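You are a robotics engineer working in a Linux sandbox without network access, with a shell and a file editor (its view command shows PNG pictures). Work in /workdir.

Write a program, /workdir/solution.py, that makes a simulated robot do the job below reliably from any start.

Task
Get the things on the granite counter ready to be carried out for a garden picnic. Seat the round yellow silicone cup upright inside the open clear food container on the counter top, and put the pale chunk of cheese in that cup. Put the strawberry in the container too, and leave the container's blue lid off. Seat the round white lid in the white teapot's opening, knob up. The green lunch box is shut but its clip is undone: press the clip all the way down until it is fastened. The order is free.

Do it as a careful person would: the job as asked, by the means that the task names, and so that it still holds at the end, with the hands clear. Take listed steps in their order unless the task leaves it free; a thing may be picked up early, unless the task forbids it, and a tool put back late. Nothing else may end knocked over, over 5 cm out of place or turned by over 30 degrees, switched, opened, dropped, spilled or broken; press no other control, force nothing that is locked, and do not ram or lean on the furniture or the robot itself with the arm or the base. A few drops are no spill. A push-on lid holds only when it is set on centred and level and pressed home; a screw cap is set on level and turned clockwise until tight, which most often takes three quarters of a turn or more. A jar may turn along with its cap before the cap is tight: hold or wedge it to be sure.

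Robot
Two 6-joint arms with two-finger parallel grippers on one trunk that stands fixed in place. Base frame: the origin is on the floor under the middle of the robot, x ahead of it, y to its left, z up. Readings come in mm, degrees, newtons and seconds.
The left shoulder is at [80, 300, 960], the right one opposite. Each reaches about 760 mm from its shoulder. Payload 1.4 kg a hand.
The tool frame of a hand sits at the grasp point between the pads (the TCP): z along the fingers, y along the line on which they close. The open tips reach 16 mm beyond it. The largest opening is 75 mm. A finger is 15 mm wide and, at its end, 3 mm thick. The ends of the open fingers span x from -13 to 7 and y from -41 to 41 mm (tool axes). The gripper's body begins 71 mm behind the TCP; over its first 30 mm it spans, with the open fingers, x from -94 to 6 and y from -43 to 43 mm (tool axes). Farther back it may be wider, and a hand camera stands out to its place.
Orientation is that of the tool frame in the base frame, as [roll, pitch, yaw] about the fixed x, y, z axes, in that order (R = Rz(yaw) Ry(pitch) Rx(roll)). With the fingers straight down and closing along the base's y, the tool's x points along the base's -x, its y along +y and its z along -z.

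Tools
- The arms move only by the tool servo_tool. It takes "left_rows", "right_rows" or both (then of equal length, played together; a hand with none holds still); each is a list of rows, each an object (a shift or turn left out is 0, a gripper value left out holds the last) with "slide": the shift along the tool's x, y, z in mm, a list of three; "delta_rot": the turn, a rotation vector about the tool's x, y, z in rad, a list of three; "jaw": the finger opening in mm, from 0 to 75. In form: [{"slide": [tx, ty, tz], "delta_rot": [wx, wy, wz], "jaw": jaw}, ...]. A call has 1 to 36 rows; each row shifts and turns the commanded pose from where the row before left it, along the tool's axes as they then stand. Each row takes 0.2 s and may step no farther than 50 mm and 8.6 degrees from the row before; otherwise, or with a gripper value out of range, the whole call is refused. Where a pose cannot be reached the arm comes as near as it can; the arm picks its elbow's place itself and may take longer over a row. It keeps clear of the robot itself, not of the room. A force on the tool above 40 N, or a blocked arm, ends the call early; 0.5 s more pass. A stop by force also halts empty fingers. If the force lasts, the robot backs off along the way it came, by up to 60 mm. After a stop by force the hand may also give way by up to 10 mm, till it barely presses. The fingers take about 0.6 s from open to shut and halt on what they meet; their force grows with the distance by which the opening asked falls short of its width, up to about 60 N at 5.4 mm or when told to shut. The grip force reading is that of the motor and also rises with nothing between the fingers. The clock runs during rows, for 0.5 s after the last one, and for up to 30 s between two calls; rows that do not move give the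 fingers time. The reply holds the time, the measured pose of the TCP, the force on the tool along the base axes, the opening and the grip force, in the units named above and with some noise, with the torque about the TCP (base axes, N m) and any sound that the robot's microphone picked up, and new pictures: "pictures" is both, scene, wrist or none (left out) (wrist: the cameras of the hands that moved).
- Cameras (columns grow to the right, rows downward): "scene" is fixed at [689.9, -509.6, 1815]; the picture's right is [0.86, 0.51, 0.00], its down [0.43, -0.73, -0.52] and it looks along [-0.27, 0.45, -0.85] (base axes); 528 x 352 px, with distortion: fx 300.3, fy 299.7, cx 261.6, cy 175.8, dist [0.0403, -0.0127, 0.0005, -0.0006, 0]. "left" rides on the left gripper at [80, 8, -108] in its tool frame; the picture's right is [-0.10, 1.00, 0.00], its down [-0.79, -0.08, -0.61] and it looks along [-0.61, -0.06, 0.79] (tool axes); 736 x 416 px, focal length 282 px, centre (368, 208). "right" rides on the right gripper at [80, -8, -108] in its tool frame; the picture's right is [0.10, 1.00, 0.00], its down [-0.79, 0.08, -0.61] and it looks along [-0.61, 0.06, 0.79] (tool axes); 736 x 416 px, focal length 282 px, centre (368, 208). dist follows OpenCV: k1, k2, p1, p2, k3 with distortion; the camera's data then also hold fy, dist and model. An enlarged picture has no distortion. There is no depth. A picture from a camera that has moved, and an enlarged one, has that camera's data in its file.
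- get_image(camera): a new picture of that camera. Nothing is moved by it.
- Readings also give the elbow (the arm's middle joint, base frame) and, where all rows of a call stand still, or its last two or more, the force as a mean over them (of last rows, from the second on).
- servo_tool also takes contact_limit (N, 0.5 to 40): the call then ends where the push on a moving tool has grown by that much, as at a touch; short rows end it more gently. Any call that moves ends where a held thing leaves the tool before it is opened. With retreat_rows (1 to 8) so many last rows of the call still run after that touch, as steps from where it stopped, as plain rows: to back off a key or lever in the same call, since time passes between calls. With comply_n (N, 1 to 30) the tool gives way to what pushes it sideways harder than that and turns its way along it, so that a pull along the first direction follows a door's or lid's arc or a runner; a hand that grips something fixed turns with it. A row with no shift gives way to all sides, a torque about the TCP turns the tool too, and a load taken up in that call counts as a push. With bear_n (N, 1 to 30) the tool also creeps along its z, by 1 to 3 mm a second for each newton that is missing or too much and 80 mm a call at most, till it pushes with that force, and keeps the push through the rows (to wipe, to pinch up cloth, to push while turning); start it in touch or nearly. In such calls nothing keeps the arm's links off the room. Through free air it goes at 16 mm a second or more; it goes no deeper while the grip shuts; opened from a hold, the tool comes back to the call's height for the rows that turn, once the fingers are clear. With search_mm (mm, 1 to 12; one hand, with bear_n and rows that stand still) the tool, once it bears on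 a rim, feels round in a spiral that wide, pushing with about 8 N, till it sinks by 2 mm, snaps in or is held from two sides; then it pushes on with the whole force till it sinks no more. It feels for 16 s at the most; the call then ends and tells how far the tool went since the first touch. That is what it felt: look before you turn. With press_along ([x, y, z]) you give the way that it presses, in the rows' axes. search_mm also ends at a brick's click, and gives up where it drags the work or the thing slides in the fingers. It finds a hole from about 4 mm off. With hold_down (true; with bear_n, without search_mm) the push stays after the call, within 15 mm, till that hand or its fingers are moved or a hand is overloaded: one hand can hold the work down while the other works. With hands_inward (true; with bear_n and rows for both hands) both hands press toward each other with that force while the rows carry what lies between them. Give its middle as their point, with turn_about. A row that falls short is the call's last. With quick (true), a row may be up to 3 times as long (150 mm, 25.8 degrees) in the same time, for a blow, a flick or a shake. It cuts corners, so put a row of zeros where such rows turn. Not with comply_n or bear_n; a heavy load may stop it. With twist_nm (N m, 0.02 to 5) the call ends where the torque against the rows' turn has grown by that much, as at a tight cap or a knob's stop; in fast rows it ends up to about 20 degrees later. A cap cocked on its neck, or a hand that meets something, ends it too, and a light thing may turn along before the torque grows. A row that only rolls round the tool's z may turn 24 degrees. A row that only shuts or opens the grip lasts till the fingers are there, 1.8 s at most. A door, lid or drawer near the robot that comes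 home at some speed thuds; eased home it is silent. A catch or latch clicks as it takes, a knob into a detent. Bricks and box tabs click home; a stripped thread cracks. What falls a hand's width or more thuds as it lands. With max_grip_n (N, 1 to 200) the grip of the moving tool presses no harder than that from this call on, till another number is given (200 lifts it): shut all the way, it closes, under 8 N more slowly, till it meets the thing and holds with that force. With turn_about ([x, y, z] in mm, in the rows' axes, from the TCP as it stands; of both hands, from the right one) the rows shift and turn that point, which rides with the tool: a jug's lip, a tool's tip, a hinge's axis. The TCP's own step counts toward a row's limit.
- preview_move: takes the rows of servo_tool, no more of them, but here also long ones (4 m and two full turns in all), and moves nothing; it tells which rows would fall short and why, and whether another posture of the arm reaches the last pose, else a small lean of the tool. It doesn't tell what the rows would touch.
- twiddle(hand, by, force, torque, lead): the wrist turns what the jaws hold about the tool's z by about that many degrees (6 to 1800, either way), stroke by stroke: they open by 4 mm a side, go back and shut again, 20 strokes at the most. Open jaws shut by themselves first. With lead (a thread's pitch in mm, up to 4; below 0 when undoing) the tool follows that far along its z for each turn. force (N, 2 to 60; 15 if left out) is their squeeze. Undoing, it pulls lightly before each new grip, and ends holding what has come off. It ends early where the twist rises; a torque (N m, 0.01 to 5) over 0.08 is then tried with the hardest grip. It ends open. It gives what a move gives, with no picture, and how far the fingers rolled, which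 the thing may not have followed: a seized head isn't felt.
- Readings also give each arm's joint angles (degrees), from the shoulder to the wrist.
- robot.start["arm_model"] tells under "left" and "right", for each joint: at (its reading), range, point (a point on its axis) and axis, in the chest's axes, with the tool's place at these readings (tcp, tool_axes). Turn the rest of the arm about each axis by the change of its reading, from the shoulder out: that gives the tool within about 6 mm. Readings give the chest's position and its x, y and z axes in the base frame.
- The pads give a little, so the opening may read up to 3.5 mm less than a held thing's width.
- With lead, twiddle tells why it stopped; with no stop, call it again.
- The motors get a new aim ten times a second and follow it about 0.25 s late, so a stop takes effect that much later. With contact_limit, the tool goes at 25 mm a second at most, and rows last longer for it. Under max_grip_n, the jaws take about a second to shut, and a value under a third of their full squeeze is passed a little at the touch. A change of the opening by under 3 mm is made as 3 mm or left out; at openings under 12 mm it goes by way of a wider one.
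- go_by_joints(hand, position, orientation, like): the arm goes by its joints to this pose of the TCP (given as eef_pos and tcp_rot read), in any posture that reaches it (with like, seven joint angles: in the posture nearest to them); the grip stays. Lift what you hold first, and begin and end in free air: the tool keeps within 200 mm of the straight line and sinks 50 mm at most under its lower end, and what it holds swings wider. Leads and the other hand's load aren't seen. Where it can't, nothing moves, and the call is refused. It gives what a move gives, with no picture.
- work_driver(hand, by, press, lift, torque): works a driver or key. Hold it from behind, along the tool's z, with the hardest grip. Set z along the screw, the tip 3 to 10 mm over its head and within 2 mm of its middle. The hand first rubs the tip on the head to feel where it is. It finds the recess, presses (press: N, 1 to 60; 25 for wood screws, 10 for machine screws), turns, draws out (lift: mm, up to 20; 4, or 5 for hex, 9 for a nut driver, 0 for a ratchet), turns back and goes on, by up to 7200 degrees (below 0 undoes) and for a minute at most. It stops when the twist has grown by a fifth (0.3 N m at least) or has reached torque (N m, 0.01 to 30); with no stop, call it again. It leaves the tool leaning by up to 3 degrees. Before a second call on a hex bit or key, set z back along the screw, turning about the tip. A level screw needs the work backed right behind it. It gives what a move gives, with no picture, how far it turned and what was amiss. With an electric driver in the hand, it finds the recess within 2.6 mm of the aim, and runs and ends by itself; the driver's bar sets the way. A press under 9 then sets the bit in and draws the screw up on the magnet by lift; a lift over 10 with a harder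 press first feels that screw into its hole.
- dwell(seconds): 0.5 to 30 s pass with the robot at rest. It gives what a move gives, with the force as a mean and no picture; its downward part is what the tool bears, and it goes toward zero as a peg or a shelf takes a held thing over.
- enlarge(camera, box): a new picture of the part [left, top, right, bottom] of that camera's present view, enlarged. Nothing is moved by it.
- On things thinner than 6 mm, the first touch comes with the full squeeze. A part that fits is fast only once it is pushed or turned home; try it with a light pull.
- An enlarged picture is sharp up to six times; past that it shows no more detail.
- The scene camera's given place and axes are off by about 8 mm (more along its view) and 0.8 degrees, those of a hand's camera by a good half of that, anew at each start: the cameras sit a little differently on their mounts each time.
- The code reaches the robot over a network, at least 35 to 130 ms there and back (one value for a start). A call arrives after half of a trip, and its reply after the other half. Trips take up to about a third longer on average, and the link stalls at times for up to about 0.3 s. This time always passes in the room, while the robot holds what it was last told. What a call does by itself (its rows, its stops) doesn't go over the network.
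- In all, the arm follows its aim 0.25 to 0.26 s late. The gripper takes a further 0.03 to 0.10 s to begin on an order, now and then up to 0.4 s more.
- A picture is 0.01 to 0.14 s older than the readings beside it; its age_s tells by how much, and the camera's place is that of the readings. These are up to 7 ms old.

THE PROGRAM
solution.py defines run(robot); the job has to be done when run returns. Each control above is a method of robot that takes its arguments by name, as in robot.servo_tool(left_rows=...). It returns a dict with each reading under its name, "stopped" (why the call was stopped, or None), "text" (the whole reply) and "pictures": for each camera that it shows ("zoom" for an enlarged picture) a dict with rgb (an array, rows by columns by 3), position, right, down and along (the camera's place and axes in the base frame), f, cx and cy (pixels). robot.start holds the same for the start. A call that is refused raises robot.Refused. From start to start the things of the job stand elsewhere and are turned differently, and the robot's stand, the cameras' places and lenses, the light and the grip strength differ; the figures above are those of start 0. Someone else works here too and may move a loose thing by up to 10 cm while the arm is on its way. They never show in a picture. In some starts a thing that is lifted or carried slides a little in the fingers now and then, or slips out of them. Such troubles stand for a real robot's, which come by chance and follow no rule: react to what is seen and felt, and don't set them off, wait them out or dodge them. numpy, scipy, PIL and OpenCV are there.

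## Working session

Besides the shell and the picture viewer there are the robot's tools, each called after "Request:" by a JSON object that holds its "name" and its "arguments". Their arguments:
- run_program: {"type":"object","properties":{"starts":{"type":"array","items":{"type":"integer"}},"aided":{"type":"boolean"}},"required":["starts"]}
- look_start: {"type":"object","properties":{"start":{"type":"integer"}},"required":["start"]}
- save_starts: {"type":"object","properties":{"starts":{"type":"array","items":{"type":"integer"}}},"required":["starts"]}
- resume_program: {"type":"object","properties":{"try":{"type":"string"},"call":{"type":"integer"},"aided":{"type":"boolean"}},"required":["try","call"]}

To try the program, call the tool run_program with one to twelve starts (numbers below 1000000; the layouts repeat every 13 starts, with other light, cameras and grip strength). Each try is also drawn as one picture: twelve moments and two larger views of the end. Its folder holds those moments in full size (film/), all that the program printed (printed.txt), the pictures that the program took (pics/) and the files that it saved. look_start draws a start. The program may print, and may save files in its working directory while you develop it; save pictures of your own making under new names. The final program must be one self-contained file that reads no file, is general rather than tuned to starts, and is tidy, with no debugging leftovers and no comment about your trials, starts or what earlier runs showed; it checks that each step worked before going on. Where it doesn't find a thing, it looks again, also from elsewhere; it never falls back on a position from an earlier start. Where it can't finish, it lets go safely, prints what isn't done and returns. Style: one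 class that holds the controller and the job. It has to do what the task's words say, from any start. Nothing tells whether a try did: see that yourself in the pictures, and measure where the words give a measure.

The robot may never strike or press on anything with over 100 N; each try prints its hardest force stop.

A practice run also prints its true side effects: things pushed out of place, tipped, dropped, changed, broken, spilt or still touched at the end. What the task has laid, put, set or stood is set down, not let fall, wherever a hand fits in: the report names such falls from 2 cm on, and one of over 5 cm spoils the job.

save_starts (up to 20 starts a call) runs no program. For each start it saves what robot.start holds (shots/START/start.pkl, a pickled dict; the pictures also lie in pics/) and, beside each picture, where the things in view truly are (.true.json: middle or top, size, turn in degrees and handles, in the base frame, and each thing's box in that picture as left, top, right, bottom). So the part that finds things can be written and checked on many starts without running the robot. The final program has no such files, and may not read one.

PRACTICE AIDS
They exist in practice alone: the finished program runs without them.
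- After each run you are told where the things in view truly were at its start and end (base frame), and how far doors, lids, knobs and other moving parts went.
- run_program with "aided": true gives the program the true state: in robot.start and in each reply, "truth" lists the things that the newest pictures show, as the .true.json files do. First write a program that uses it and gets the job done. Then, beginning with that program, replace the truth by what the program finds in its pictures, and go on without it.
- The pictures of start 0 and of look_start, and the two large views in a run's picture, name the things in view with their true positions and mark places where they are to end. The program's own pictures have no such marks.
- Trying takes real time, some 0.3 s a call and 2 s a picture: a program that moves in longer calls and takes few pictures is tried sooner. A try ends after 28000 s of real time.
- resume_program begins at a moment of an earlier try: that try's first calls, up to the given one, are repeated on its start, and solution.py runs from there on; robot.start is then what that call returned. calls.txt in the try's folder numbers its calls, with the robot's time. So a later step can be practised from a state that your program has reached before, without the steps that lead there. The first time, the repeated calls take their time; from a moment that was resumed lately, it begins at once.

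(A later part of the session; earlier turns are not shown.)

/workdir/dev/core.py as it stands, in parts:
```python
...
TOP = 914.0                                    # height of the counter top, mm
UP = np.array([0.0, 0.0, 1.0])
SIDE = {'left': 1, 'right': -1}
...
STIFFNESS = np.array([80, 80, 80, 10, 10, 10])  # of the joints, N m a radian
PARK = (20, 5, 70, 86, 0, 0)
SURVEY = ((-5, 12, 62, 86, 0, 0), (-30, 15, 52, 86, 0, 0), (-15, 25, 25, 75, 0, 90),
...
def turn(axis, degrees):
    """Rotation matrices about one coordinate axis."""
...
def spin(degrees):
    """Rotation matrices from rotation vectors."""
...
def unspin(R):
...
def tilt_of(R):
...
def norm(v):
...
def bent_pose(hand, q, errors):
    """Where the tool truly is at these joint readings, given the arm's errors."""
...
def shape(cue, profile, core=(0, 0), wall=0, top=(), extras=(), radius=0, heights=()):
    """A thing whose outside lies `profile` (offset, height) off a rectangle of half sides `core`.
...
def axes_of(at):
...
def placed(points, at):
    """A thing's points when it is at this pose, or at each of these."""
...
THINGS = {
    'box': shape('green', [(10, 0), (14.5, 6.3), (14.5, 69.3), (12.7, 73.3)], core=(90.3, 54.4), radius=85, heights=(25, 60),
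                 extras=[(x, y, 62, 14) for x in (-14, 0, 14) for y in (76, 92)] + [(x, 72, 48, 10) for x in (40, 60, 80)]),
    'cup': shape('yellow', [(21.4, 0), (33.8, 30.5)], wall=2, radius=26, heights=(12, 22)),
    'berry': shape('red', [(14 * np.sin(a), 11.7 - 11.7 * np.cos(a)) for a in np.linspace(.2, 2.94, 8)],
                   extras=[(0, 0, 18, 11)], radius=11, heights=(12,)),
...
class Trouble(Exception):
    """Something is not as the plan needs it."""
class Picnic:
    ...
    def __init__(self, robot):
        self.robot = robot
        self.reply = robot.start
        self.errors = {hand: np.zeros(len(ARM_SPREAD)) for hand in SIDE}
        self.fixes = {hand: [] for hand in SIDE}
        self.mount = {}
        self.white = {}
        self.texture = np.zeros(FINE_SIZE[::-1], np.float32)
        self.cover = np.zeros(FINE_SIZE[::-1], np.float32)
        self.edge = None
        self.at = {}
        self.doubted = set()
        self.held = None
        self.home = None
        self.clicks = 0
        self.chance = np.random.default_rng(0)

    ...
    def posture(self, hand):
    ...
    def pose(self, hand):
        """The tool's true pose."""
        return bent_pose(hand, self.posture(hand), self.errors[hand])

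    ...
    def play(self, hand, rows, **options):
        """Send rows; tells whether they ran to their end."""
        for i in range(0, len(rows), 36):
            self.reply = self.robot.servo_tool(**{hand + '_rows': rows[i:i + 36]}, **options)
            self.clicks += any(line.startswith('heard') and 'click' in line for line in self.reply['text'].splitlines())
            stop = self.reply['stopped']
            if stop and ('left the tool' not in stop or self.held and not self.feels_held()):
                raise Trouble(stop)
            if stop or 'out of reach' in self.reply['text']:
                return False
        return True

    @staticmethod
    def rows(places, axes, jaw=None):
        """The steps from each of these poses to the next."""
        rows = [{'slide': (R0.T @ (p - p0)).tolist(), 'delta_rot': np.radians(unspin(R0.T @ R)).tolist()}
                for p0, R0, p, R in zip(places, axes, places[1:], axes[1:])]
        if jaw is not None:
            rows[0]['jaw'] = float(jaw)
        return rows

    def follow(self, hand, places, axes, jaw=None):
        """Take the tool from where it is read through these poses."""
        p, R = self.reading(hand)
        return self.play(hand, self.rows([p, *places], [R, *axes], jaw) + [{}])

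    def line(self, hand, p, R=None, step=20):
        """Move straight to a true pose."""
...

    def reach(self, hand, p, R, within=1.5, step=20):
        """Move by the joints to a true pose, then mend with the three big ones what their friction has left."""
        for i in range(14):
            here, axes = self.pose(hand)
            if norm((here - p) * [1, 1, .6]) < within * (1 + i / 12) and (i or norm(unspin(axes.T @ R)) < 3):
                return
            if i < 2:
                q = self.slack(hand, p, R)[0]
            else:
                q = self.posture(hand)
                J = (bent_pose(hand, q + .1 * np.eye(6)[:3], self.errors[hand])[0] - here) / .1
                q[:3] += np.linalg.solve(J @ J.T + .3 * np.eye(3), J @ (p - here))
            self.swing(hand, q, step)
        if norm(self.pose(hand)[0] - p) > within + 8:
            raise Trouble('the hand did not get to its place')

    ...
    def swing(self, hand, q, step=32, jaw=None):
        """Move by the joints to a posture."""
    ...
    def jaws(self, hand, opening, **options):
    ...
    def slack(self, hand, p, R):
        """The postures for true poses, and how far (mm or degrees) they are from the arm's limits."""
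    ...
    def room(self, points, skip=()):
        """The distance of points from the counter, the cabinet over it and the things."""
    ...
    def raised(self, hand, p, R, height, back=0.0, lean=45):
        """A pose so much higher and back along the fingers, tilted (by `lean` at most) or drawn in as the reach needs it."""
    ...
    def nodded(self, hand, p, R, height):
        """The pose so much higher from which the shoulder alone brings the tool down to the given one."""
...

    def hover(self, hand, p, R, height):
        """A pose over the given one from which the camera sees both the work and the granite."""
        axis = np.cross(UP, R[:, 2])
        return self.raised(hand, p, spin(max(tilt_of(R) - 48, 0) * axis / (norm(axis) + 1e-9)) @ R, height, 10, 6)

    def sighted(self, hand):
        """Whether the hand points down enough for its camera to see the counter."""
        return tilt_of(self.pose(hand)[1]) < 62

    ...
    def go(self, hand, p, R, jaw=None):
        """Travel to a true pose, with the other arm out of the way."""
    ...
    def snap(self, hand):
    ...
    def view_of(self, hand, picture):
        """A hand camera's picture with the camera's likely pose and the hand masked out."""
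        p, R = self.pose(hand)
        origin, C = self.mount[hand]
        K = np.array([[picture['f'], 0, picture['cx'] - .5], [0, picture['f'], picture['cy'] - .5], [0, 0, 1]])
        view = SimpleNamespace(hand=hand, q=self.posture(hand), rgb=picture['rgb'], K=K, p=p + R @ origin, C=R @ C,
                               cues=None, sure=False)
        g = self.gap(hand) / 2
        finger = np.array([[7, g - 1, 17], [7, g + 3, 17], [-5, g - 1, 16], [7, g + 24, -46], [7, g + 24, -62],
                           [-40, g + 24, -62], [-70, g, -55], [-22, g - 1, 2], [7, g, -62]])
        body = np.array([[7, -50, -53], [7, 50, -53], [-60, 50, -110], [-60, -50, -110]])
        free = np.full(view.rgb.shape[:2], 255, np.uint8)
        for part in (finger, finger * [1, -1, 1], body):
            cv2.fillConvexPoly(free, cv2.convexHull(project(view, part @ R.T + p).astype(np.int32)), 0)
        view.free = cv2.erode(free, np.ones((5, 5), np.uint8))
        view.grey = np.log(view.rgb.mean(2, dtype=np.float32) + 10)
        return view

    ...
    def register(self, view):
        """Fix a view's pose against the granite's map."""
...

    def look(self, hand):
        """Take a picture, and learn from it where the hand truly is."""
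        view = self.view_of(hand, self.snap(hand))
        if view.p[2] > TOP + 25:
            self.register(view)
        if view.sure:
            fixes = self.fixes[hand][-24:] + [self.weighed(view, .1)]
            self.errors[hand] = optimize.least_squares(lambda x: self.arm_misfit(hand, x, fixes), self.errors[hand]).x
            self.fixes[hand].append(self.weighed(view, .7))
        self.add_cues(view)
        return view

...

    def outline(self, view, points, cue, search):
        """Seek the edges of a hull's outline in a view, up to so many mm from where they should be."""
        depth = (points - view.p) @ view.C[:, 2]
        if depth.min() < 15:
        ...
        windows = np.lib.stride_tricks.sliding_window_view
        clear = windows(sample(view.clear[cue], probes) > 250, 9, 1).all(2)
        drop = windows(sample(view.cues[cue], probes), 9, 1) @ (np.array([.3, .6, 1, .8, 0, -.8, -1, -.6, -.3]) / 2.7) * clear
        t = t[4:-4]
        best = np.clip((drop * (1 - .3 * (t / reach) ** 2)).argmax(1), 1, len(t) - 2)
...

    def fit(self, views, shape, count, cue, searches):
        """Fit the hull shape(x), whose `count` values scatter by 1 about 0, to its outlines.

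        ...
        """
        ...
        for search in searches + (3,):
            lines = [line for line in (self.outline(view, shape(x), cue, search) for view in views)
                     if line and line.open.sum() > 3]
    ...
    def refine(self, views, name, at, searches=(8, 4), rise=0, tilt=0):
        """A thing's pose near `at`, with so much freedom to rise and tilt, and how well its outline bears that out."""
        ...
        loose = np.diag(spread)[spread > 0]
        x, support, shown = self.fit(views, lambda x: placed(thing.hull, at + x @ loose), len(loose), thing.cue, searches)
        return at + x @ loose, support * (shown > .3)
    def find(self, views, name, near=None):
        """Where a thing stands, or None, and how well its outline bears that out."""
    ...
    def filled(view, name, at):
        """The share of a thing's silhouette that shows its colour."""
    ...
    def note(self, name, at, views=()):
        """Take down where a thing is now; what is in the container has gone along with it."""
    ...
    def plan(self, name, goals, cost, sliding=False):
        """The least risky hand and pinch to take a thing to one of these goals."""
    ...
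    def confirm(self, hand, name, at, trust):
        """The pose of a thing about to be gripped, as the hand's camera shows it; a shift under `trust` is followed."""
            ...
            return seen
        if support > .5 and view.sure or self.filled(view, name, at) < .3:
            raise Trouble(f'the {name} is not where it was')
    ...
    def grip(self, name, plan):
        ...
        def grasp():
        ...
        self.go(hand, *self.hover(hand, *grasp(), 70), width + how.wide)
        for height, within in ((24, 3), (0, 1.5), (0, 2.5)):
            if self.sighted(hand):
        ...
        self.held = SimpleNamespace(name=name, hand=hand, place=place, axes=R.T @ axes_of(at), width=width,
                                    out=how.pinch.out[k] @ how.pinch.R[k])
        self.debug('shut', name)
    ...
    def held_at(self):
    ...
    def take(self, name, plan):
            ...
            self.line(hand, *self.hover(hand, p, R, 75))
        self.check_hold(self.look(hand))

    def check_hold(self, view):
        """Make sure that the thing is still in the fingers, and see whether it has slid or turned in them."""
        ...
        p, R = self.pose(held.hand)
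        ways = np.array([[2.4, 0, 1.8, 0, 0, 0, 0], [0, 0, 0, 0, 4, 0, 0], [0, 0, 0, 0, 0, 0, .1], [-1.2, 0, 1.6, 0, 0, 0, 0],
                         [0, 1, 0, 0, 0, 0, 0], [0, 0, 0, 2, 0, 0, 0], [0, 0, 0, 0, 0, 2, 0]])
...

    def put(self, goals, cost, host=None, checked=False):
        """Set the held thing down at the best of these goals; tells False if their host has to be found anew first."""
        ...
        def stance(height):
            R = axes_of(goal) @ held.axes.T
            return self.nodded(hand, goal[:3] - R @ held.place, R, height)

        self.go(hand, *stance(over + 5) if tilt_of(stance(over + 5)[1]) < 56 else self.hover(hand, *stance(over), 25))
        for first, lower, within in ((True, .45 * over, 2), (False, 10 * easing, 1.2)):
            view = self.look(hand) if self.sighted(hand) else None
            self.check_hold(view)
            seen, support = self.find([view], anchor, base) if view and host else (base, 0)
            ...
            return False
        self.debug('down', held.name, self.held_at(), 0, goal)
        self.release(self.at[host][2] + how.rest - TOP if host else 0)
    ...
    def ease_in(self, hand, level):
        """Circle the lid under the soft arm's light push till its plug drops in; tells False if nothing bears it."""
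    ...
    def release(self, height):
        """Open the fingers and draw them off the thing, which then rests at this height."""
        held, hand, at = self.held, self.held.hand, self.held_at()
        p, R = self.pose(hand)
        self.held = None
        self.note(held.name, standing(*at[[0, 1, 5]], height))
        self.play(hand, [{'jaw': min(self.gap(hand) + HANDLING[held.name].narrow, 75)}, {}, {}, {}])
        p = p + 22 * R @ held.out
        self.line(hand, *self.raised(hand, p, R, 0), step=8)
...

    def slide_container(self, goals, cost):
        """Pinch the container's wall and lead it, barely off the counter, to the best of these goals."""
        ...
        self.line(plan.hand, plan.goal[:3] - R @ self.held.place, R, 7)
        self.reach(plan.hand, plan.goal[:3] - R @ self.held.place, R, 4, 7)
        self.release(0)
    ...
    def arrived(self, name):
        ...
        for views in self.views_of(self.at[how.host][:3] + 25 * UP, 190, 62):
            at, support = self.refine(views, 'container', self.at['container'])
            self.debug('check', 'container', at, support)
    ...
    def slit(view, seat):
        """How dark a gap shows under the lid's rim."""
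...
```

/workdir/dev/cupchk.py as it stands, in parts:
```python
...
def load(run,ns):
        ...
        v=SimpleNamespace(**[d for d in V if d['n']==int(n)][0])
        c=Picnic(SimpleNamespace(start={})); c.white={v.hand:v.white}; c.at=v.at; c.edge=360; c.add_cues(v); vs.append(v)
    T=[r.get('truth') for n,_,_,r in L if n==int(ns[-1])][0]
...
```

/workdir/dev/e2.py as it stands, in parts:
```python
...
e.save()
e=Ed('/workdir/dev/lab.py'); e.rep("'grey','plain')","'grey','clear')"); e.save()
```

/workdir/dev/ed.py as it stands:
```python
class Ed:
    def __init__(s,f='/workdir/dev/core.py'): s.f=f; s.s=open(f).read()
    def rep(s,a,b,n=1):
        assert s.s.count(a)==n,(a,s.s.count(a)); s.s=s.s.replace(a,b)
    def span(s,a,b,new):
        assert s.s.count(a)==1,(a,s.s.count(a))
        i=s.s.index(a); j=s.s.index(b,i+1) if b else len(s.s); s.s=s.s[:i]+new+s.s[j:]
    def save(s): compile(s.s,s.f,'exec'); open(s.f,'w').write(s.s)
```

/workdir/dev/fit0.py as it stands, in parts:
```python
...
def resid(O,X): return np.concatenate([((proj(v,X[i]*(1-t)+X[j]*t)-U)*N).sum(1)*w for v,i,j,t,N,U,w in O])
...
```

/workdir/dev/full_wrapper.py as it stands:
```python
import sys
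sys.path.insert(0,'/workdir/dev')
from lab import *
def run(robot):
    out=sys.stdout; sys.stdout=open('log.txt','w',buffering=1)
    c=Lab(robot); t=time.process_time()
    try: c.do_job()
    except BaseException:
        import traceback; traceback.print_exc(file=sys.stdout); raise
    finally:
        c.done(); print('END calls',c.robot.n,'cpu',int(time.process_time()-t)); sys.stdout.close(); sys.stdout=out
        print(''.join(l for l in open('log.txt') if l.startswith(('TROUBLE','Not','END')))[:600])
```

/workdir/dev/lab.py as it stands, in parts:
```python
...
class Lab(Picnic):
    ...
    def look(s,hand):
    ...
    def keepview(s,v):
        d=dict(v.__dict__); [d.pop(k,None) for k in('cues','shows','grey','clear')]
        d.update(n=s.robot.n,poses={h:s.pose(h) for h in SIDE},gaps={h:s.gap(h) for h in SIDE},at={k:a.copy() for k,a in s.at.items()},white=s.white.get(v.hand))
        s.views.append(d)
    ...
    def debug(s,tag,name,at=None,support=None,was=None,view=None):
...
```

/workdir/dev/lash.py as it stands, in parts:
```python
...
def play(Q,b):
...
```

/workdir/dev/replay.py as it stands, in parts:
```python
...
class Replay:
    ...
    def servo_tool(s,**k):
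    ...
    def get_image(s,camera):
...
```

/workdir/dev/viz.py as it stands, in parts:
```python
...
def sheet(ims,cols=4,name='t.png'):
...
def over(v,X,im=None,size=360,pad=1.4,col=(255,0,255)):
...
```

Request:
{"name": "resume_program", "arguments": {"try": "047_start3", "call": 44, "aided": true}}

```text
start 3: the program ran to its end; ended at 86 s after 10 calls; force stops 0; side effects: teapot lid is still touched; picture: runs/048_start3/film.png
truly, at the start (base frame, mm): muffin cup middle [531.0, 244.0, 930.0], turned -18.0 degrees; food container middle [662.0, 124.0, 943.0], turned 115.0 degrees; parmesan chunk middle [520.0, 51.0, 927.0], turned -31.0 degrees; strawberry middle [467.0, 134.0, 928.0], turned 0.0 degrees; teapot lid middle [419.0, -221.0, 934.0], turned -2.0 degrees; teapot middle [679.0, -236.0, 973.0], turned -53.0 degrees; lunch box clip middle [591.0, 360.0, 976.0], turned to 90.0 degrees (shut 0.0, open 90.0); dishwasher start button middle [326.0, -275.0, 835.0], slid to -0.0 (shut 0.0, open 3.0); narrow cabinet drawer middle [531.0, 437.0, 775.0], slid to 0.0 (shut 0.0, open 400.0); lunch box lid middle [679.0, 362.0, 982.0], turned to -0.0 degrees (shut 0.0, open 105.0); lunch box middle [678.0, 360.0, 936.0], turned -90.0 degrees
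truly, at the end (base frame, mm): muffin cup middle [531.0, 244.0, 930.0], turned -18.0 degrees; food container middle [662.0, 124.0, 943.0], turned 115.0 degrees; parmesan chunk middle [520.0, 51.0, 927.0], turned -31.0 degrees; strawberry middle [467.0, 134.0, 928.0], turned 0.0 degrees; teapot lid middle [633.0, -245.0, 1108.0], turned 16.0 degrees; teapot middle [679.0, -236.0, 973.0], turned -53.0 degrees; lunch box clip middle [591.0, 360.0, 976.0], turned to 90.0 degrees (shut 0.0, open 90.0); garbage disposal switch middle [937.0, -180.0, 1081.0], turned to -24.0 degrees (shut -24.0, open 24.0); lunch box lid middle [679.0, 362.0, 982.0], turned to -0.0 degrees (shut 0.0, open 105.0); narrow cabinet drawer middle [531.0, 437.0, 775.0], slid to 0.0 (shut 0.0, open 400.0); lunch box middle [678.0, 360.0, 936.0], turned -90.0 degrees; lid middle [822.0, 50.0, 919.0], turned -90.0 degrees; lucky bamboo middle [892.0, -645.0, 1590.0], turned -90.0 degrees
truly, parts that move: lunch box clip turns from 0 (shut) to 90 (open) degrees: 90 at the start, 90 to 90 on the way, 90 at the end; dishwasher start button slides from 0 (shut) to 3 (open) mm: -0 at the start, -0 to -0 on the way, -0 at the end; narrow cabinet drawer slides from 0 (shut) to 400 (open) mm: 0 at the start, 0 to 0 on the way, 0 at the end; lunch box lid turns from 0 (shut) to 105 (open) degrees: -0 at the start, -0 to -0 on the way, -0 at the end; sink tip-out front turns from 0 (shut) to 38 (open) degrees: -0 at the start, -0 to -0 on the way, -0 at the end; garbage disposal switch turns from -24 (shut) to 24 (open) degrees: -24 at the start, -24 to -24 on the way, -24 at the end
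True [-1.   0.2 -8.7] 0.053 [([631.0, -244.0, 1098.0], 7)] [ 5.1 34.4 38.  46.7 -0.7  2.6] [-12.0, -1.0, -9.8]
True [0.5 0.1 2.4] 0.05 [([633.0, -244.0, 1114.0], 5)] [ 5.1 34.4 38.  46.7 -0.7  2.6] [-12.0, -1.0, -9.8]
True [0.4 0.3 1.3] 0.049 [([633.0, -244.0, 1116.0], 4)] [ 5.1 34.5 37.  47.  -0.7  2.6] [-10.4, -0.6, -8.3]
True [-0.2  0.4  1. ] 0.022 [([632.0, -244.0, 1118.0], 4)] [ 5.1 35.4 34.6 48.5 -0.7  2.6] [-7.0, -0.3, -5.9]
False [0. 0. 0.] 0.034 [([623.0, -246.0, 1111.0], 7)] [ 5.  38.9 23.3 54.9 -0.7  2.6] [-2.1, 1.1, -1.6]
True [-0.4  0.1  5.8] 0.033 [([633.0, -245.0, 1108.0], 6)] [ 5.  37.8 32.8 50.8 -0.7  2.6] [12.6, 1.6, 7.2]
```

```bash
cd /workdir && cat > solution.py <<'E'
import sys
sys.path.insert(0,'/workdir/dev')
from lab import *
def run(robot):
    c=Lab(robot,'/workdir/runs/047_start3/surveyed.pkl'); h='right'
    V,L=pickle.load(open('/workdir/runs/047_start3/log.pkl','rb'))
    r=robot.servo_tool(**[kw for n,_,kw,_ in L if n==44][0]); print(r['t'],r['right_eef_pos'],r['right_joint angles'])
    for i in range(8):
        P=robot.get_image(camera=h); p=P['pictures'][h]
        print(P.get('t'),p['position'],p['along'],p['age_s'],[(a['centre'],a['tilt']) for a in P['truth'] if a['name']=='teapot lid'])
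        if i>3: time.sleep(.3)
    print(P['text'][:300])
E
```

```text
(no output)
```

Request:
{"name": "resume_program", "arguments": {"try": "047_start3", "call": 43, "aided": true}}

```text
start 3: the program ran to its end; ended at 80 s after 9 calls; force stops 0; side effects: teapot lid is still touched; picture: runs/049_start3/film.png
truly, at the start (base frame, mm): muffin cup middle [531.0, 244.0, 930.0], turned -18.0 degrees; food container middle [662.0, 124.0, 943.0], turned 115.0 degrees; parmesan chunk middle [520.0, 51.0, 927.0], turned -31.0 degrees; strawberry middle [467.0, 134.0, 928.0], turned 0.0 degrees; teapot lid middle [419.0, -221.0, 934.0], turned -2.0 degrees; teapot middle [679.0, -236.0, 973.0], turned -53.0 degrees; lunch box clip middle [591.0, 360.0, 976.0], turned to 90.0 degrees (shut 0.0, open 90.0); dishwasher start button middle [326.0, -275.0, 835.0], slid to -0.0 (shut 0.0, open 3.0); narrow cabinet drawer middle [531.0, 437.0, 775.0], slid to 0.0 (shut 0.0, open 400.0); lunch box lid middle [679.0, 362.0, 982.0], turned to -0.0 degrees (shut 0.0, open 105.0); lunch box middle [678.0, 360.0, 936.0], turned -90.0 degrees
truly, at the end (base frame, mm): muffin cup middle [531.0, 244.0, 930.0], turned -18.0 degrees; food container middle [662.0, 124.0, 943.0], turned 115.0 degrees; parmesan chunk middle [520.0, 51.0, 927.0], turned -31.0 degrees; strawberry middle [467.0, 134.0, 928.0], turned 0.0 degrees; teapot lid middle [634.0, -244.0, 1114.0], turned 17.0 degrees; teapot middle [679.0, -236.0, 973.0], turned -53.0 degrees; lunch box clip middle [591.0, 360.0, 976.0], turned to 90.0 degrees (shut 0.0, open 90.0); garbage disposal switch middle [937.0, -180.0, 1081.0], turned to -24.0 degrees (shut -24.0, open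 24.0); lunch box lid middle [679.0, 362.0, 982.0], turned to -0.0 degrees (shut 0.0, open 105.0); narrow cabinet drawer middle [531.0, 437.0, 775.0], slid to 0.0 (shut 0.0, open 400.0); lunch box middle [678.0, 360.0, 936.0], turned -90.0 degrees; lid middle [822.0, 50.0, 919.0], turned -90.0 degrees; lucky bamboo middle [892.0, -645.0, 1590.0], turned -90.0 degrees
truly, parts that move: lunch box clip turns from 0 (shut) to 90 (open) degrees: 90 at the start, 90 to 90 on the way, 90 at the end; dishwasher start button slides from 0 (shut) to 3 (open) mm: -0 at the start, -0 to -0 on the way, -0 at the end; narrow cabinet drawer slides from 0 (shut) to 400 (open) mm: 0 at the start, 0 to 0 on the way, 0 at the end; lunch box lid turns from 0 (shut) to 105 (open) degrees: -0 at the start, -0 to -0 on the way, -0 at the end; sink tip-out front turns from 0 (shut) to 38 (open) degrees: -0 at the start, -0 to -0 on the way, -0 at the end; garbage disposal switch turns from -24 (shut) to 24 (open) degrees: -24 at the start, -24 to -24 on the way, -24 at the end
78.9 [631.5, -245.0, 1154.0] [5.1, 34.6, 0.0, 37.8, 46.6, 89.3, 2.5]
None [ 499.8 -263.  1133.6] [1.  0.1 0.1] 0.029 [([632.0, -244.0, 1096.0], 7)]
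None [ 499.4 -262.8 1132.8] [1.  0.1 0.1] 0.032 [([632.0, -244.0, 1098.0], 7)]
None [ 499.3 -262.8 1132.9] [1.  0.1 0.1] 0.026 [([632.0, -244.0, 1100.0], 7)]
None [ 499.5 -263.  1133.1] [1.  0.1 0.1] 0.039 [([633.0, -244.0, 1104.0], 6)]
None [ 499.5 -263.  1133.3] [1.  0.1 0.1] 0.033 [([633.0, -244.0, 1106.0], 6)]
None [ 499.9 -262.9 1136.1] [1.  0.1 0.2] 0.036 [([634.0, -244.0, 1112.0], 5)]
None [ 500.1 -263.  1137.5] [1.  0.1 0.2] 0.03 [([634.0, -244.0, 1114.0], 4)]
None [ 500.1 -263.  1137.5] [1.  0.1 0.2] 0.044 [([634.0, -244.0, 1114.0], 4)]
taken
```

```bash
cd /workdir/dev
cat > e4.py <<'E'
from ed import Ed
e=Ed()
e.rep("PARK = (20,","PLAY = np.array([.13, .04, 0, 0, .05, .03])     # of the joints' gears, degrees either way\nPARK = (20,")
e.rep("        self.fixes = {hand: [] for hand in SIDE}\n","        self.lag = {hand: np.zeros(6) for hand in SIDE}\n        self.fixes = {hand: [] for hand in SIDE}\n")
e.rep("return bent_pose(hand, self.posture(hand), self.errors[hand])","return bent_pose(hand, self.posture(hand) - self.lag[hand], self.errors[hand])")
e.rep("hand=hand, q=self.posture(hand), rgb=picture['rgb'], K=K, p=p + R @ origin, C=R @ C,\n                               cues=None, sure=False)",
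      "hand=hand, q=self.posture(hand) - self.lag[hand], rgb=picture['rgb'], K=K,\n                               p=p + R @ origin, C=R @ C, sure=False)")
e.rep("""            self.reply = self.robot.servo_tool(**{hand + '_rows': rows[i:i + 36]}, **options)
""","""            q = self.posture(hand)
            self.reply = self.robot.servo_tool(**{hand + '_rows': rows[i:i + 36]}, **options)
            self.lag[hand] = np.clip(self.lag[hand] + self.posture(hand) - q, -PLAY, PLAY)
""")
e.rep('''        """Take the tool from where it is read through these poses."""''','''        """Take the tool from where it is read through these poses, and let it come to rest."""''')
e.rep("jaw) + [{}])","jaw) + [{}] * min(len(places) // 3, 4))")
e.span("    def reach(self","    @staticmethod\n    def between",'''    def reach(self, hand, p, R, within):
        """Move by the joints to a true pose, and mend what their friction leaves of the way."""
        for _ in range(2):
            here, axes = self.pose(hand)
            if norm(here - p) > 8 or norm(unspin(axes.T @ R)) > 2:
                self.swing(hand, self.slack(hand, p, R)[0], 18)
        if self.mend(hand, p, within) > within + 8:
            raise Trouble('the hand did not get to its place')

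    def mend(self, hand, p, within, give=np.inf):
        """Bring the tool to a true place with the wrist at rest; gives how far off it stays.

        Where it stays `give` mm behind on its way down, something bears it, and the push is taken back.
        """
        behind = []
        for i in range(12):
            way = p - self.pose(hand)[0]
            if norm(way * [1, 1, .6]) < within * (1 + i / 12):
                break
            if sum(behind[1:]) > give:
                self.shift(hand, sum(behind) * UP, 2)
                break
            self.shift(hand, way, 3)
            behind.append(self.pose(hand)[0][2] - p[2])
        return norm(p - self.pose(hand)[0])

    def lift(self, hand, way):
        """Raise the tool by the swing and the shoulder alone, so that it does not stray as the other joints reverse."""
        p = self.pose(hand)[0] + way
        for _ in range(3):
            way = p - self.pose(hand)[0]
            if way[2] > 6:
                self.shift(hand, way, 2)

    def shift(self, hand, way, count):
        """Ask so many of the first joints for a short move of the tool."""
        q = self.posture(hand)
        p = bent_pose(hand, q + .1 * np.eye(count + 1, 6, -1), self.errors[hand])[0]
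        J = (p[1:] - p[0]) / .1
        q[:count] += np.linalg.solve(J @ J.T + .3 * np.eye(count), J @ way)
        self.swing(hand, q, 12)

''')
e.span("    def hover(self","    def sighted",'''    def hover(self, hand, p, R, height):
        """A pose over and before the given one from which the camera sees both the work and the granite."""
        axis = np.cross(UP, R[:, 2])
        axis /= norm(axis) + 1e-9
        back = np.clip(2.5 * (tilt_of(R) - 30), 0, 50) * np.cross(axis, UP)
        return self.raised(hand, p - back, spin(max(tilt_of(R) - 42, 0) * axis) @ R, height, lean=3)

''')
e.span("    def look(self","        if view.sure:\n            fixes",'''    def look(self, hand):
        """Take a picture, and learn from it where the hand truly is; if that is far off, it may still be settling."""
        for again in (False, True):
            view = self.view_of(hand, self.snap(hand))
            expected = view.p
            if view.p[2] > TOP + 25:
                self.register(view)
            if again or norm(view.p - expected) < 4:
                break
            self.play(hand, [{}] * 6)
''')
# occlusion
e.rep("def outline(self, view, points, cue, search):\n        \"\"\"Seek the edges of a hull's outline in a view, up to so many mm from where they should be.\"\"\"\n",
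"""def hidden(self, view, name, spots):
        \"\"\"Which spots of a thing lie behind other things.\"\"\"
        way = view.p - spots
        rays = spots[:, None] + (way / norm(way)[:, None])[:, None] * np.arange(3, min(norm(way).min(), 180), 2)[:, None]
        return self.room(rays, (name, 'counter')).min(1, initial=1) < 0

    def outline(self, view, name, points, search):
        \"\"\"Seek the edges of a thing's outline in a view, up to so many mm from where its hull's points put them.\"\"\"
        cue = THINGS[name].cue
""")
e.rep("> 250, 9, 1).all(2)\n","> 250, 9, 1).all(2)\n        clear &= ~self.hidden(view, name, spots(points))[:, None]\n")
e.rep("def fit(self, views, shape, count, cue, searches):\n        \"\"\"Fit the hull shape(x)","def fit(self, views, name, shape, count, searches):\n        \"\"\"Fit a thing's hull shape(x)")
e.rep("self.outline(view, shape(x), cue, search)","self.outline(view, name, shape(x), search)")
e.rep("self.fit(views, lambda x: placed(thing.hull, at + x @ loose), len(loose), thing.cue, searches)","self.fit(views, name, lambda x: placed(thing.hull, at + x @ loose), len(loose), searches)")
# confirm / grip
e.rep("if support > .5 and view.sure or self.filled(view, name, at) < .3:","hidden = self.hidden(view, name, placed(THINGS[name].rough, at)).mean() > .4\n        if support > .5 and view.sure or not hidden and self.filled(view, name, at) < .3:")
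e.span("        for height, within in ((24, 3)","        p, R = self.pose(hand)\n        self.jaws(hand, 0",'''        for trust in (12, 6):
            if self.sighted(hand):
                at = self.confirm(hand, name, at, trust)
            self.reach(hand, *self.nodded(hand, *grasp(), 28), 2.5)
        if self.mend(hand, grasp()[0], 1.5, 5) > 10:
            raise Trouble(f'something is in the way of the {name}')
        if self.sighted(hand):
            at = self.confirm(hand, name, at, 6)
            self.mend(hand, grasp()[0], 2.5, 5)
''')
e.rep("out=how.pinch.out[k] @ how.pinch.R[k])","out=how.pinch.out[k] @ how.pinch.R[k], down=-UP @ R * [1, 0, 1])")
e.span("        p, R = self.pose(hand)\n        self.line(hand, *self.raised(hand, p, R, 18), step=8)","        self.check_hold(self.look(hand))",'''        self.lift(hand, (66 if at[2] - TOP > 1 else 36) * UP)
        if not self.sighted(hand):
            self.line(hand, *self.hover(hand, *self.pose(hand), 35))
''')
e.span("        ways = np.array([[2.4","    def put(self",'''        across = np.array([.83, 0, .56])
        slip = held.down / norm(held.down) if held.down @ across > .6 else across
        ways = np.array([[*3 * slip, 0, 0, 0, 0], [0, 0, 0, 0, 4, 0, 0], [0, 0, 0, 0, 0, 0, .1], [*2 * turn(1, 90) @ slip, 0, 0, 0, 0],
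                         [0, 1, 0, 0, 0, 0, 0], [0, 0, 0, 2, 0, 0, 0], [0, 0, 0, 0, 0, 2, 0]])
        ways = ways[{'berry': [0], 'cheese': [0, 1], 'cup': [0, 1, 2], 'lid': [0, 1, 3, 4, 5, 6]}[held.name]]

        def hold(change):
            S, pads = spin(change[3:6]), np.array([0, 0, 8])
            return pads + S @ (held.place - pads) + change[:3], S @ held.axes

        def hull(change):
            place, axes = hold(change)
            return (thing.hull @ axes.T + place) * [1, 1 - change[6], 1] @ R.T + p

        fits = []
        for slid in (0, 3, 6):
            x, support, shown = self.fit([view], held.name, lambda x: hull(x @ ways + slid * ways[0]), len(ways), (8, 4))
            fits.append((support * (shown > .45) - .02 * slid, x @ ways + slid * ways[0]))
        support, change = max(fits, key=lambda fit: fit[0])
        was = self.held_at(); print('   hold', np.round(change, 2))  #dev
        if support > .4:
            held.place, held.axes = hold(change)
        self.debug('in hand', held.name, self.held_at(), support, was, view)

''')
e.span("        self.go(hand, *stance(over + 5) if","        self.debug('down'",'''        self.go(hand, *self.hover(hand, *stance(over), 15))
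        for first, height in ((True, over), (False, over), (False, .45 * over)):
            if not first:
                self.reach(hand, *stance(height), 2.5)
            view = self.look(hand) if self.sighted(hand) else None
            self.check_hold(view)
            seen, support = self.find([view], anchor, base) if view and host else (base, 0)
            self.debug('host', anchor or held.name, seen, support, base, view)
            shift = norm(seen[:2] - base[:2]) + abs(seen[5] - base[5]) if support > .4 else np.inf
            if shift < (12 if first or view and view.sure else 6):
                if shift > 4 or not view.sure:
                    goal[:3], base = seen[:3] + turn(2, seen[5] - base[5]) @ (goal[:3] - base[:3]), seen
            elif host and first and not checked or support > .5 and view.sure:
                return back_off()
        self.reach(hand, *stance(height), 2)
        if self.mend(hand, stance(10 * easing)[0], 1.2, 5) > 12 and host or easing and not self.ease_in(hand, goal[2]):
            return back_off()
''')
e.rep("""            return self.nodded(hand, goal[:3] - R @ held.place, R, height)
""","""            return self.nodded(hand, goal[:3] - R @ held.place, R, height)

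        def back_off():
            self.lift(hand, (stance(over + 5)[0] - self.pose(hand)[0]) * UP)
            return False
""")
e.span("        p = p + 22 * R @ held.out","    def slide_container",'''        self.lift(hand, 22 * R @ held.out)
        self.lift(hand, 40 * UP)

''')
e.rep("        held, hand, at = self.held, self.held.hand, self.held_at()\n        p, R = self.pose(hand)\n","        held, hand, at = self.held, self.held.hand, self.held_at()\n        R = self.pose(hand)[1]\n")
e.rep("self.reach(plan.hand, plan.goal[:3] - R @ self.held.place, R, 4, 7)","self.mend(plan.hand, plan.goal[:3] - R @ self.held.place, 4, 5)")
e.rep("                    p, R = self.pose(hand)\n                    if p[2] < TOP + 80:\n                        self.line(hand, *self.raised(hand, p, R, TOP + 90 - p[2]), step=12)\n",
      "                    self.lift(hand, (TOP + 90 - self.pose(hand)[0][2]) * UP)\n")
e.rep("at, support = self.refine(views, 'container', self.at['container'])","at, support = self.find(views, 'container', self.at['container'])")
e.save()
e=Ed('/workdir/dev/lab.py'); e.rep("white=s.white.get(v.hand))","white=s.white.get(v.hand),held=s.held and dict(s.held.__dict__))"); e.save()
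E
python3 e4.py && cat > holdchk.py <<'E'
from cupchk import *
run='047_start4'; c,(v,),T=load(run,['142']); h=v.hand
p,R=v.poses[h]; at=np.array([431.6,-13.2,950.4-13,-.9,1,89.5])
held=dict(name='cheese',hand=h,place=(at[:3]-p)@R,axes=R.T@axes_of(at),width=38,down=-UP@R*[1,0,1]); ims=[]
for n in (142,144,150,156):
    c,(v,),T=load(run,[n]); c.held=SimpleNamespace(**held); c.pose=lambda h:v.poses[h]; c.gap=lambda h:37; c.debug=lambda *a:print(a[2]+[0,0,13,0,0,0],a[3])
    c.check_hold(v); print(T['parmesan chunk']['centre']); ims.append(over(v,placed(THINGS['cheese'].hull,c.held_at()),size=260,pad=2))
for run,ns in (('047_start4','57,59,61'),('047_start3','81,83,86'),('047_start5','66,69,72'),('040_start3','110,112,114')):
    c,vs,T=load(run,ns.split(',')); pot=c.at['teapot']; seat=np.r_[pot[:3]+109*UP,0,0,0]
    for k,v in enumerate(vs):
        seen,s=c.refine([v],'teapot',pot,rise=5)
        if s>.35: v.p=v.p+pot[:3]-seen[:3]
        at,sup=c.refine(vs[:k+1],'lid',seat,(6,4),rise=3,tilt=5); print(run,k,round(s,2),at-seat,round(sup,2),round(c.slit(v,seat),2),T['teapot lid']['tilt'])
        ims.append(over(v,placed(THINGS['lid'].hull,at),size=260))
sheet(ims,6)
E
python3 holdchk.py
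```

```text
   hold [ 9.1  0.  11.3  0.  -0.7  0.   0. ]
[431.8 -13.5 935.9  -0.9   0.3  89.5] 0.8011162884616438
[428.0, -14.0, 937.0]
   hold [ 8.7  0.  10.8  0.   3.2  0.   0. ]
[ 603.6  -76.3 1001.9    7.4   -2.4  100.2] 0.6363088937404897
[600.0, -78.0, 1002.0]
   hold [11.6  0.  14.3  0.  -5.5  0.   0. ]
[573.3 -82.8 989.3   7.   -6.4  85.5] 0.8789315316184905
[569.0, -84.0, 990.0]
   hold [5.2 0.  6.4 0.  1.4 0.  0. ]
[583.6 -86.7 975.1   5.6   0.7  84.6] 0.0
[580.0, -87.0, 959.0]Traceback (most recent call last):
  File "/workdir/dev/holdchk.py", line 13, in <module>
    at,sup=c.refine(vs[:k+1],'lid',seat,(6,4),rise=3,tilt=5); print(run,k,round(s,2),at-seat,round(sup,2),round(c.slit(v,seat),2),T['teapot lid']['tilt'])
                                                                                                                ~~~~~~^^^^^^^^
  File "/workdir/dev/core.py", line 1395, in slit
    return np.median(ndimage.black_tophat(sample(view.grey, project(view, band)), (1, 14)).max(1))
                                                 ^^^^^^^^^
AttributeError: 'types.SimpleNamespace' object has no attribute 'grey'
```

View /workdir/dev/t.png

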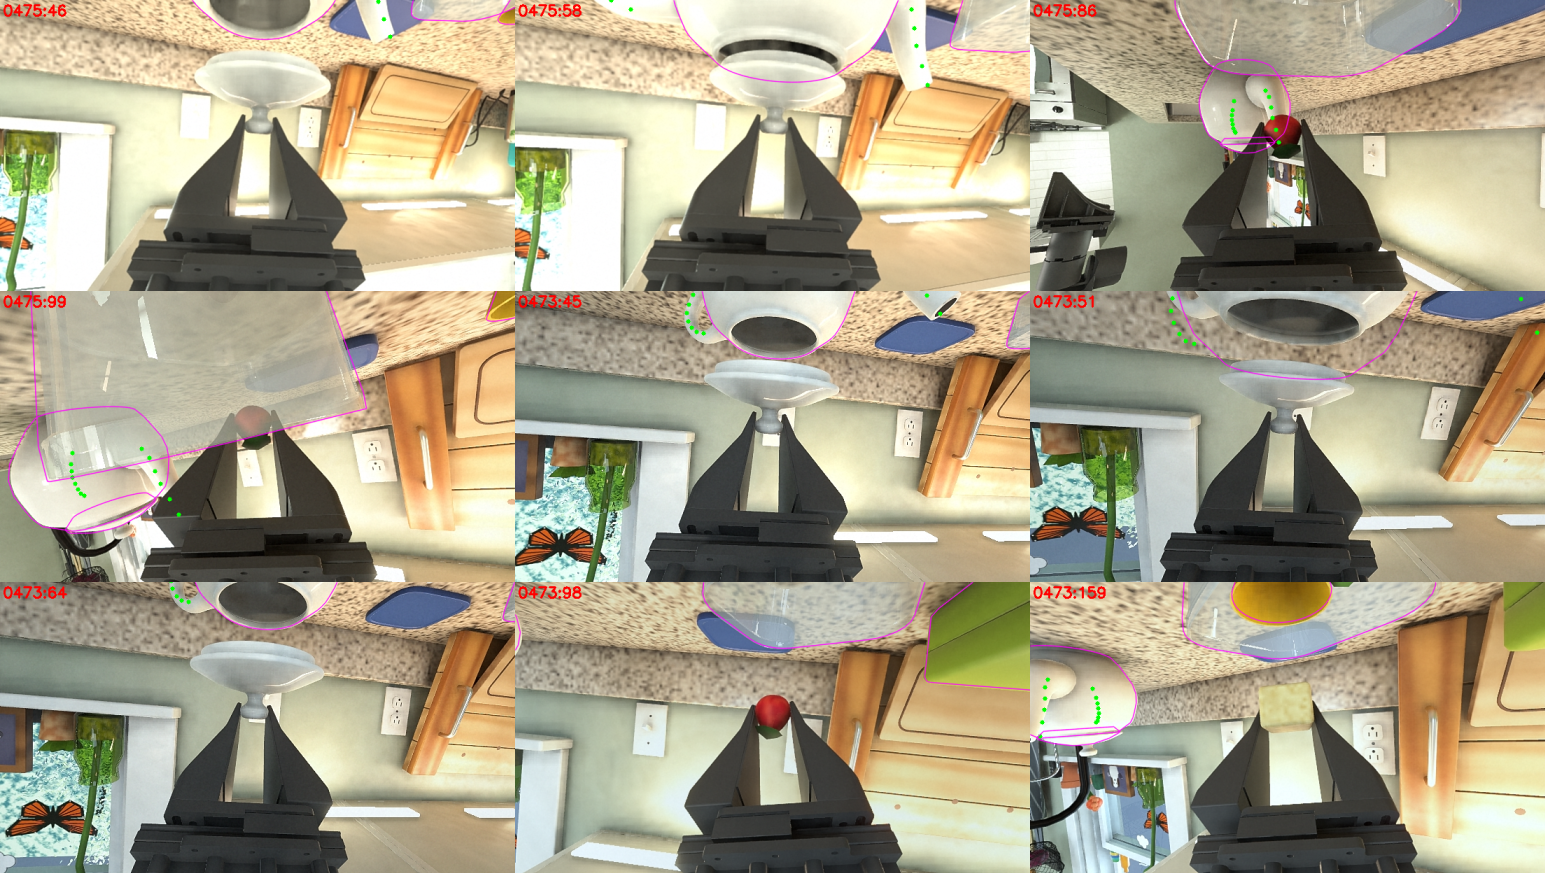

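```bash
cd /workdir/dev && sed -i "s/c.add_cues(v); vs.append(v)/c.add_cues(v); v.grey=np.log(v.rgb.mean(2,dtype=np.float32)+10); vs.append(v)/" cupchk.py && python3 holdchk.py | tail -12
```

```text
047_start4 0 0.86 [ 1.6 -1.4  0.2 -0.4  0.7  0. ] 0.79 0.16 0
047_start4 1 0.81 [ 3.1 -1.1 -0.4  0.2 -0.2  0. ] 0.71 0.17 0
047_start4 2 0.93 [ 3.5 -1.3 -0.5  0.3  0.3  0. ] 0.67 0.16 0
047_start3 0 0.77 [-0.6  1.2  0.   0.1 -2.3  0. ] 0.8 0.14 0
047_start3 1 0.72 [ 2.9  1.2 -0.2  0.2 -0.   0. ] 0.77 0.15 0
047_start3 2 0.67 [ 2.3  0.9 -0.   0.5 -0.2  0. ] 0.64 0.16 0
047_start5 0 0.61 [-0.2  1.9  0.3  0.9 -0.1  0. ] 0.75 0.1 0
047_start5 1 0.68 [ 1.2  2.5 -0.   0.4  0.2  0. ] 0.74 0.34 0
047_start5 2 0.85 [ 1.3  2.5 -0.2  0.3 -0.2  0. ] 0.7 0.16 0
040_start3 0 0.63 [-10.4  -3.6   2.2   2.7   5.7   0. ] 0.77 0.53 5
040_start3 1 0.89 [-3.2  0.1  0.6  1.2  4.5  0. ] 0.73 0.56 5
040_start3 2 0.83 [-2.9  0.1  0.5  1.1  4.5  0. ] 0.64 0.39 5
```

```bash
cd /workdir/dev && cat > e5.py <<'E'
from ed import Ed
e=Ed()
e.span("    @staticmethod\n    def slit(","    def lid_seated","")
e.span("                ajar = norm(","                    self.note('lid', seat)","                if support > .4 and abs(at[2] - seat[2]) < 3.5 and norm(at[3:5]) < len(views):\n")
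e.rep("        if support > .3 and at[2] > seat[2] - 4:","        if support > .4 and at[2] > seat[2] - 4:")
e.save()
E
python3 e5.py && cp full_wrapper.py ../solution.py
```

```text
(no output)
```

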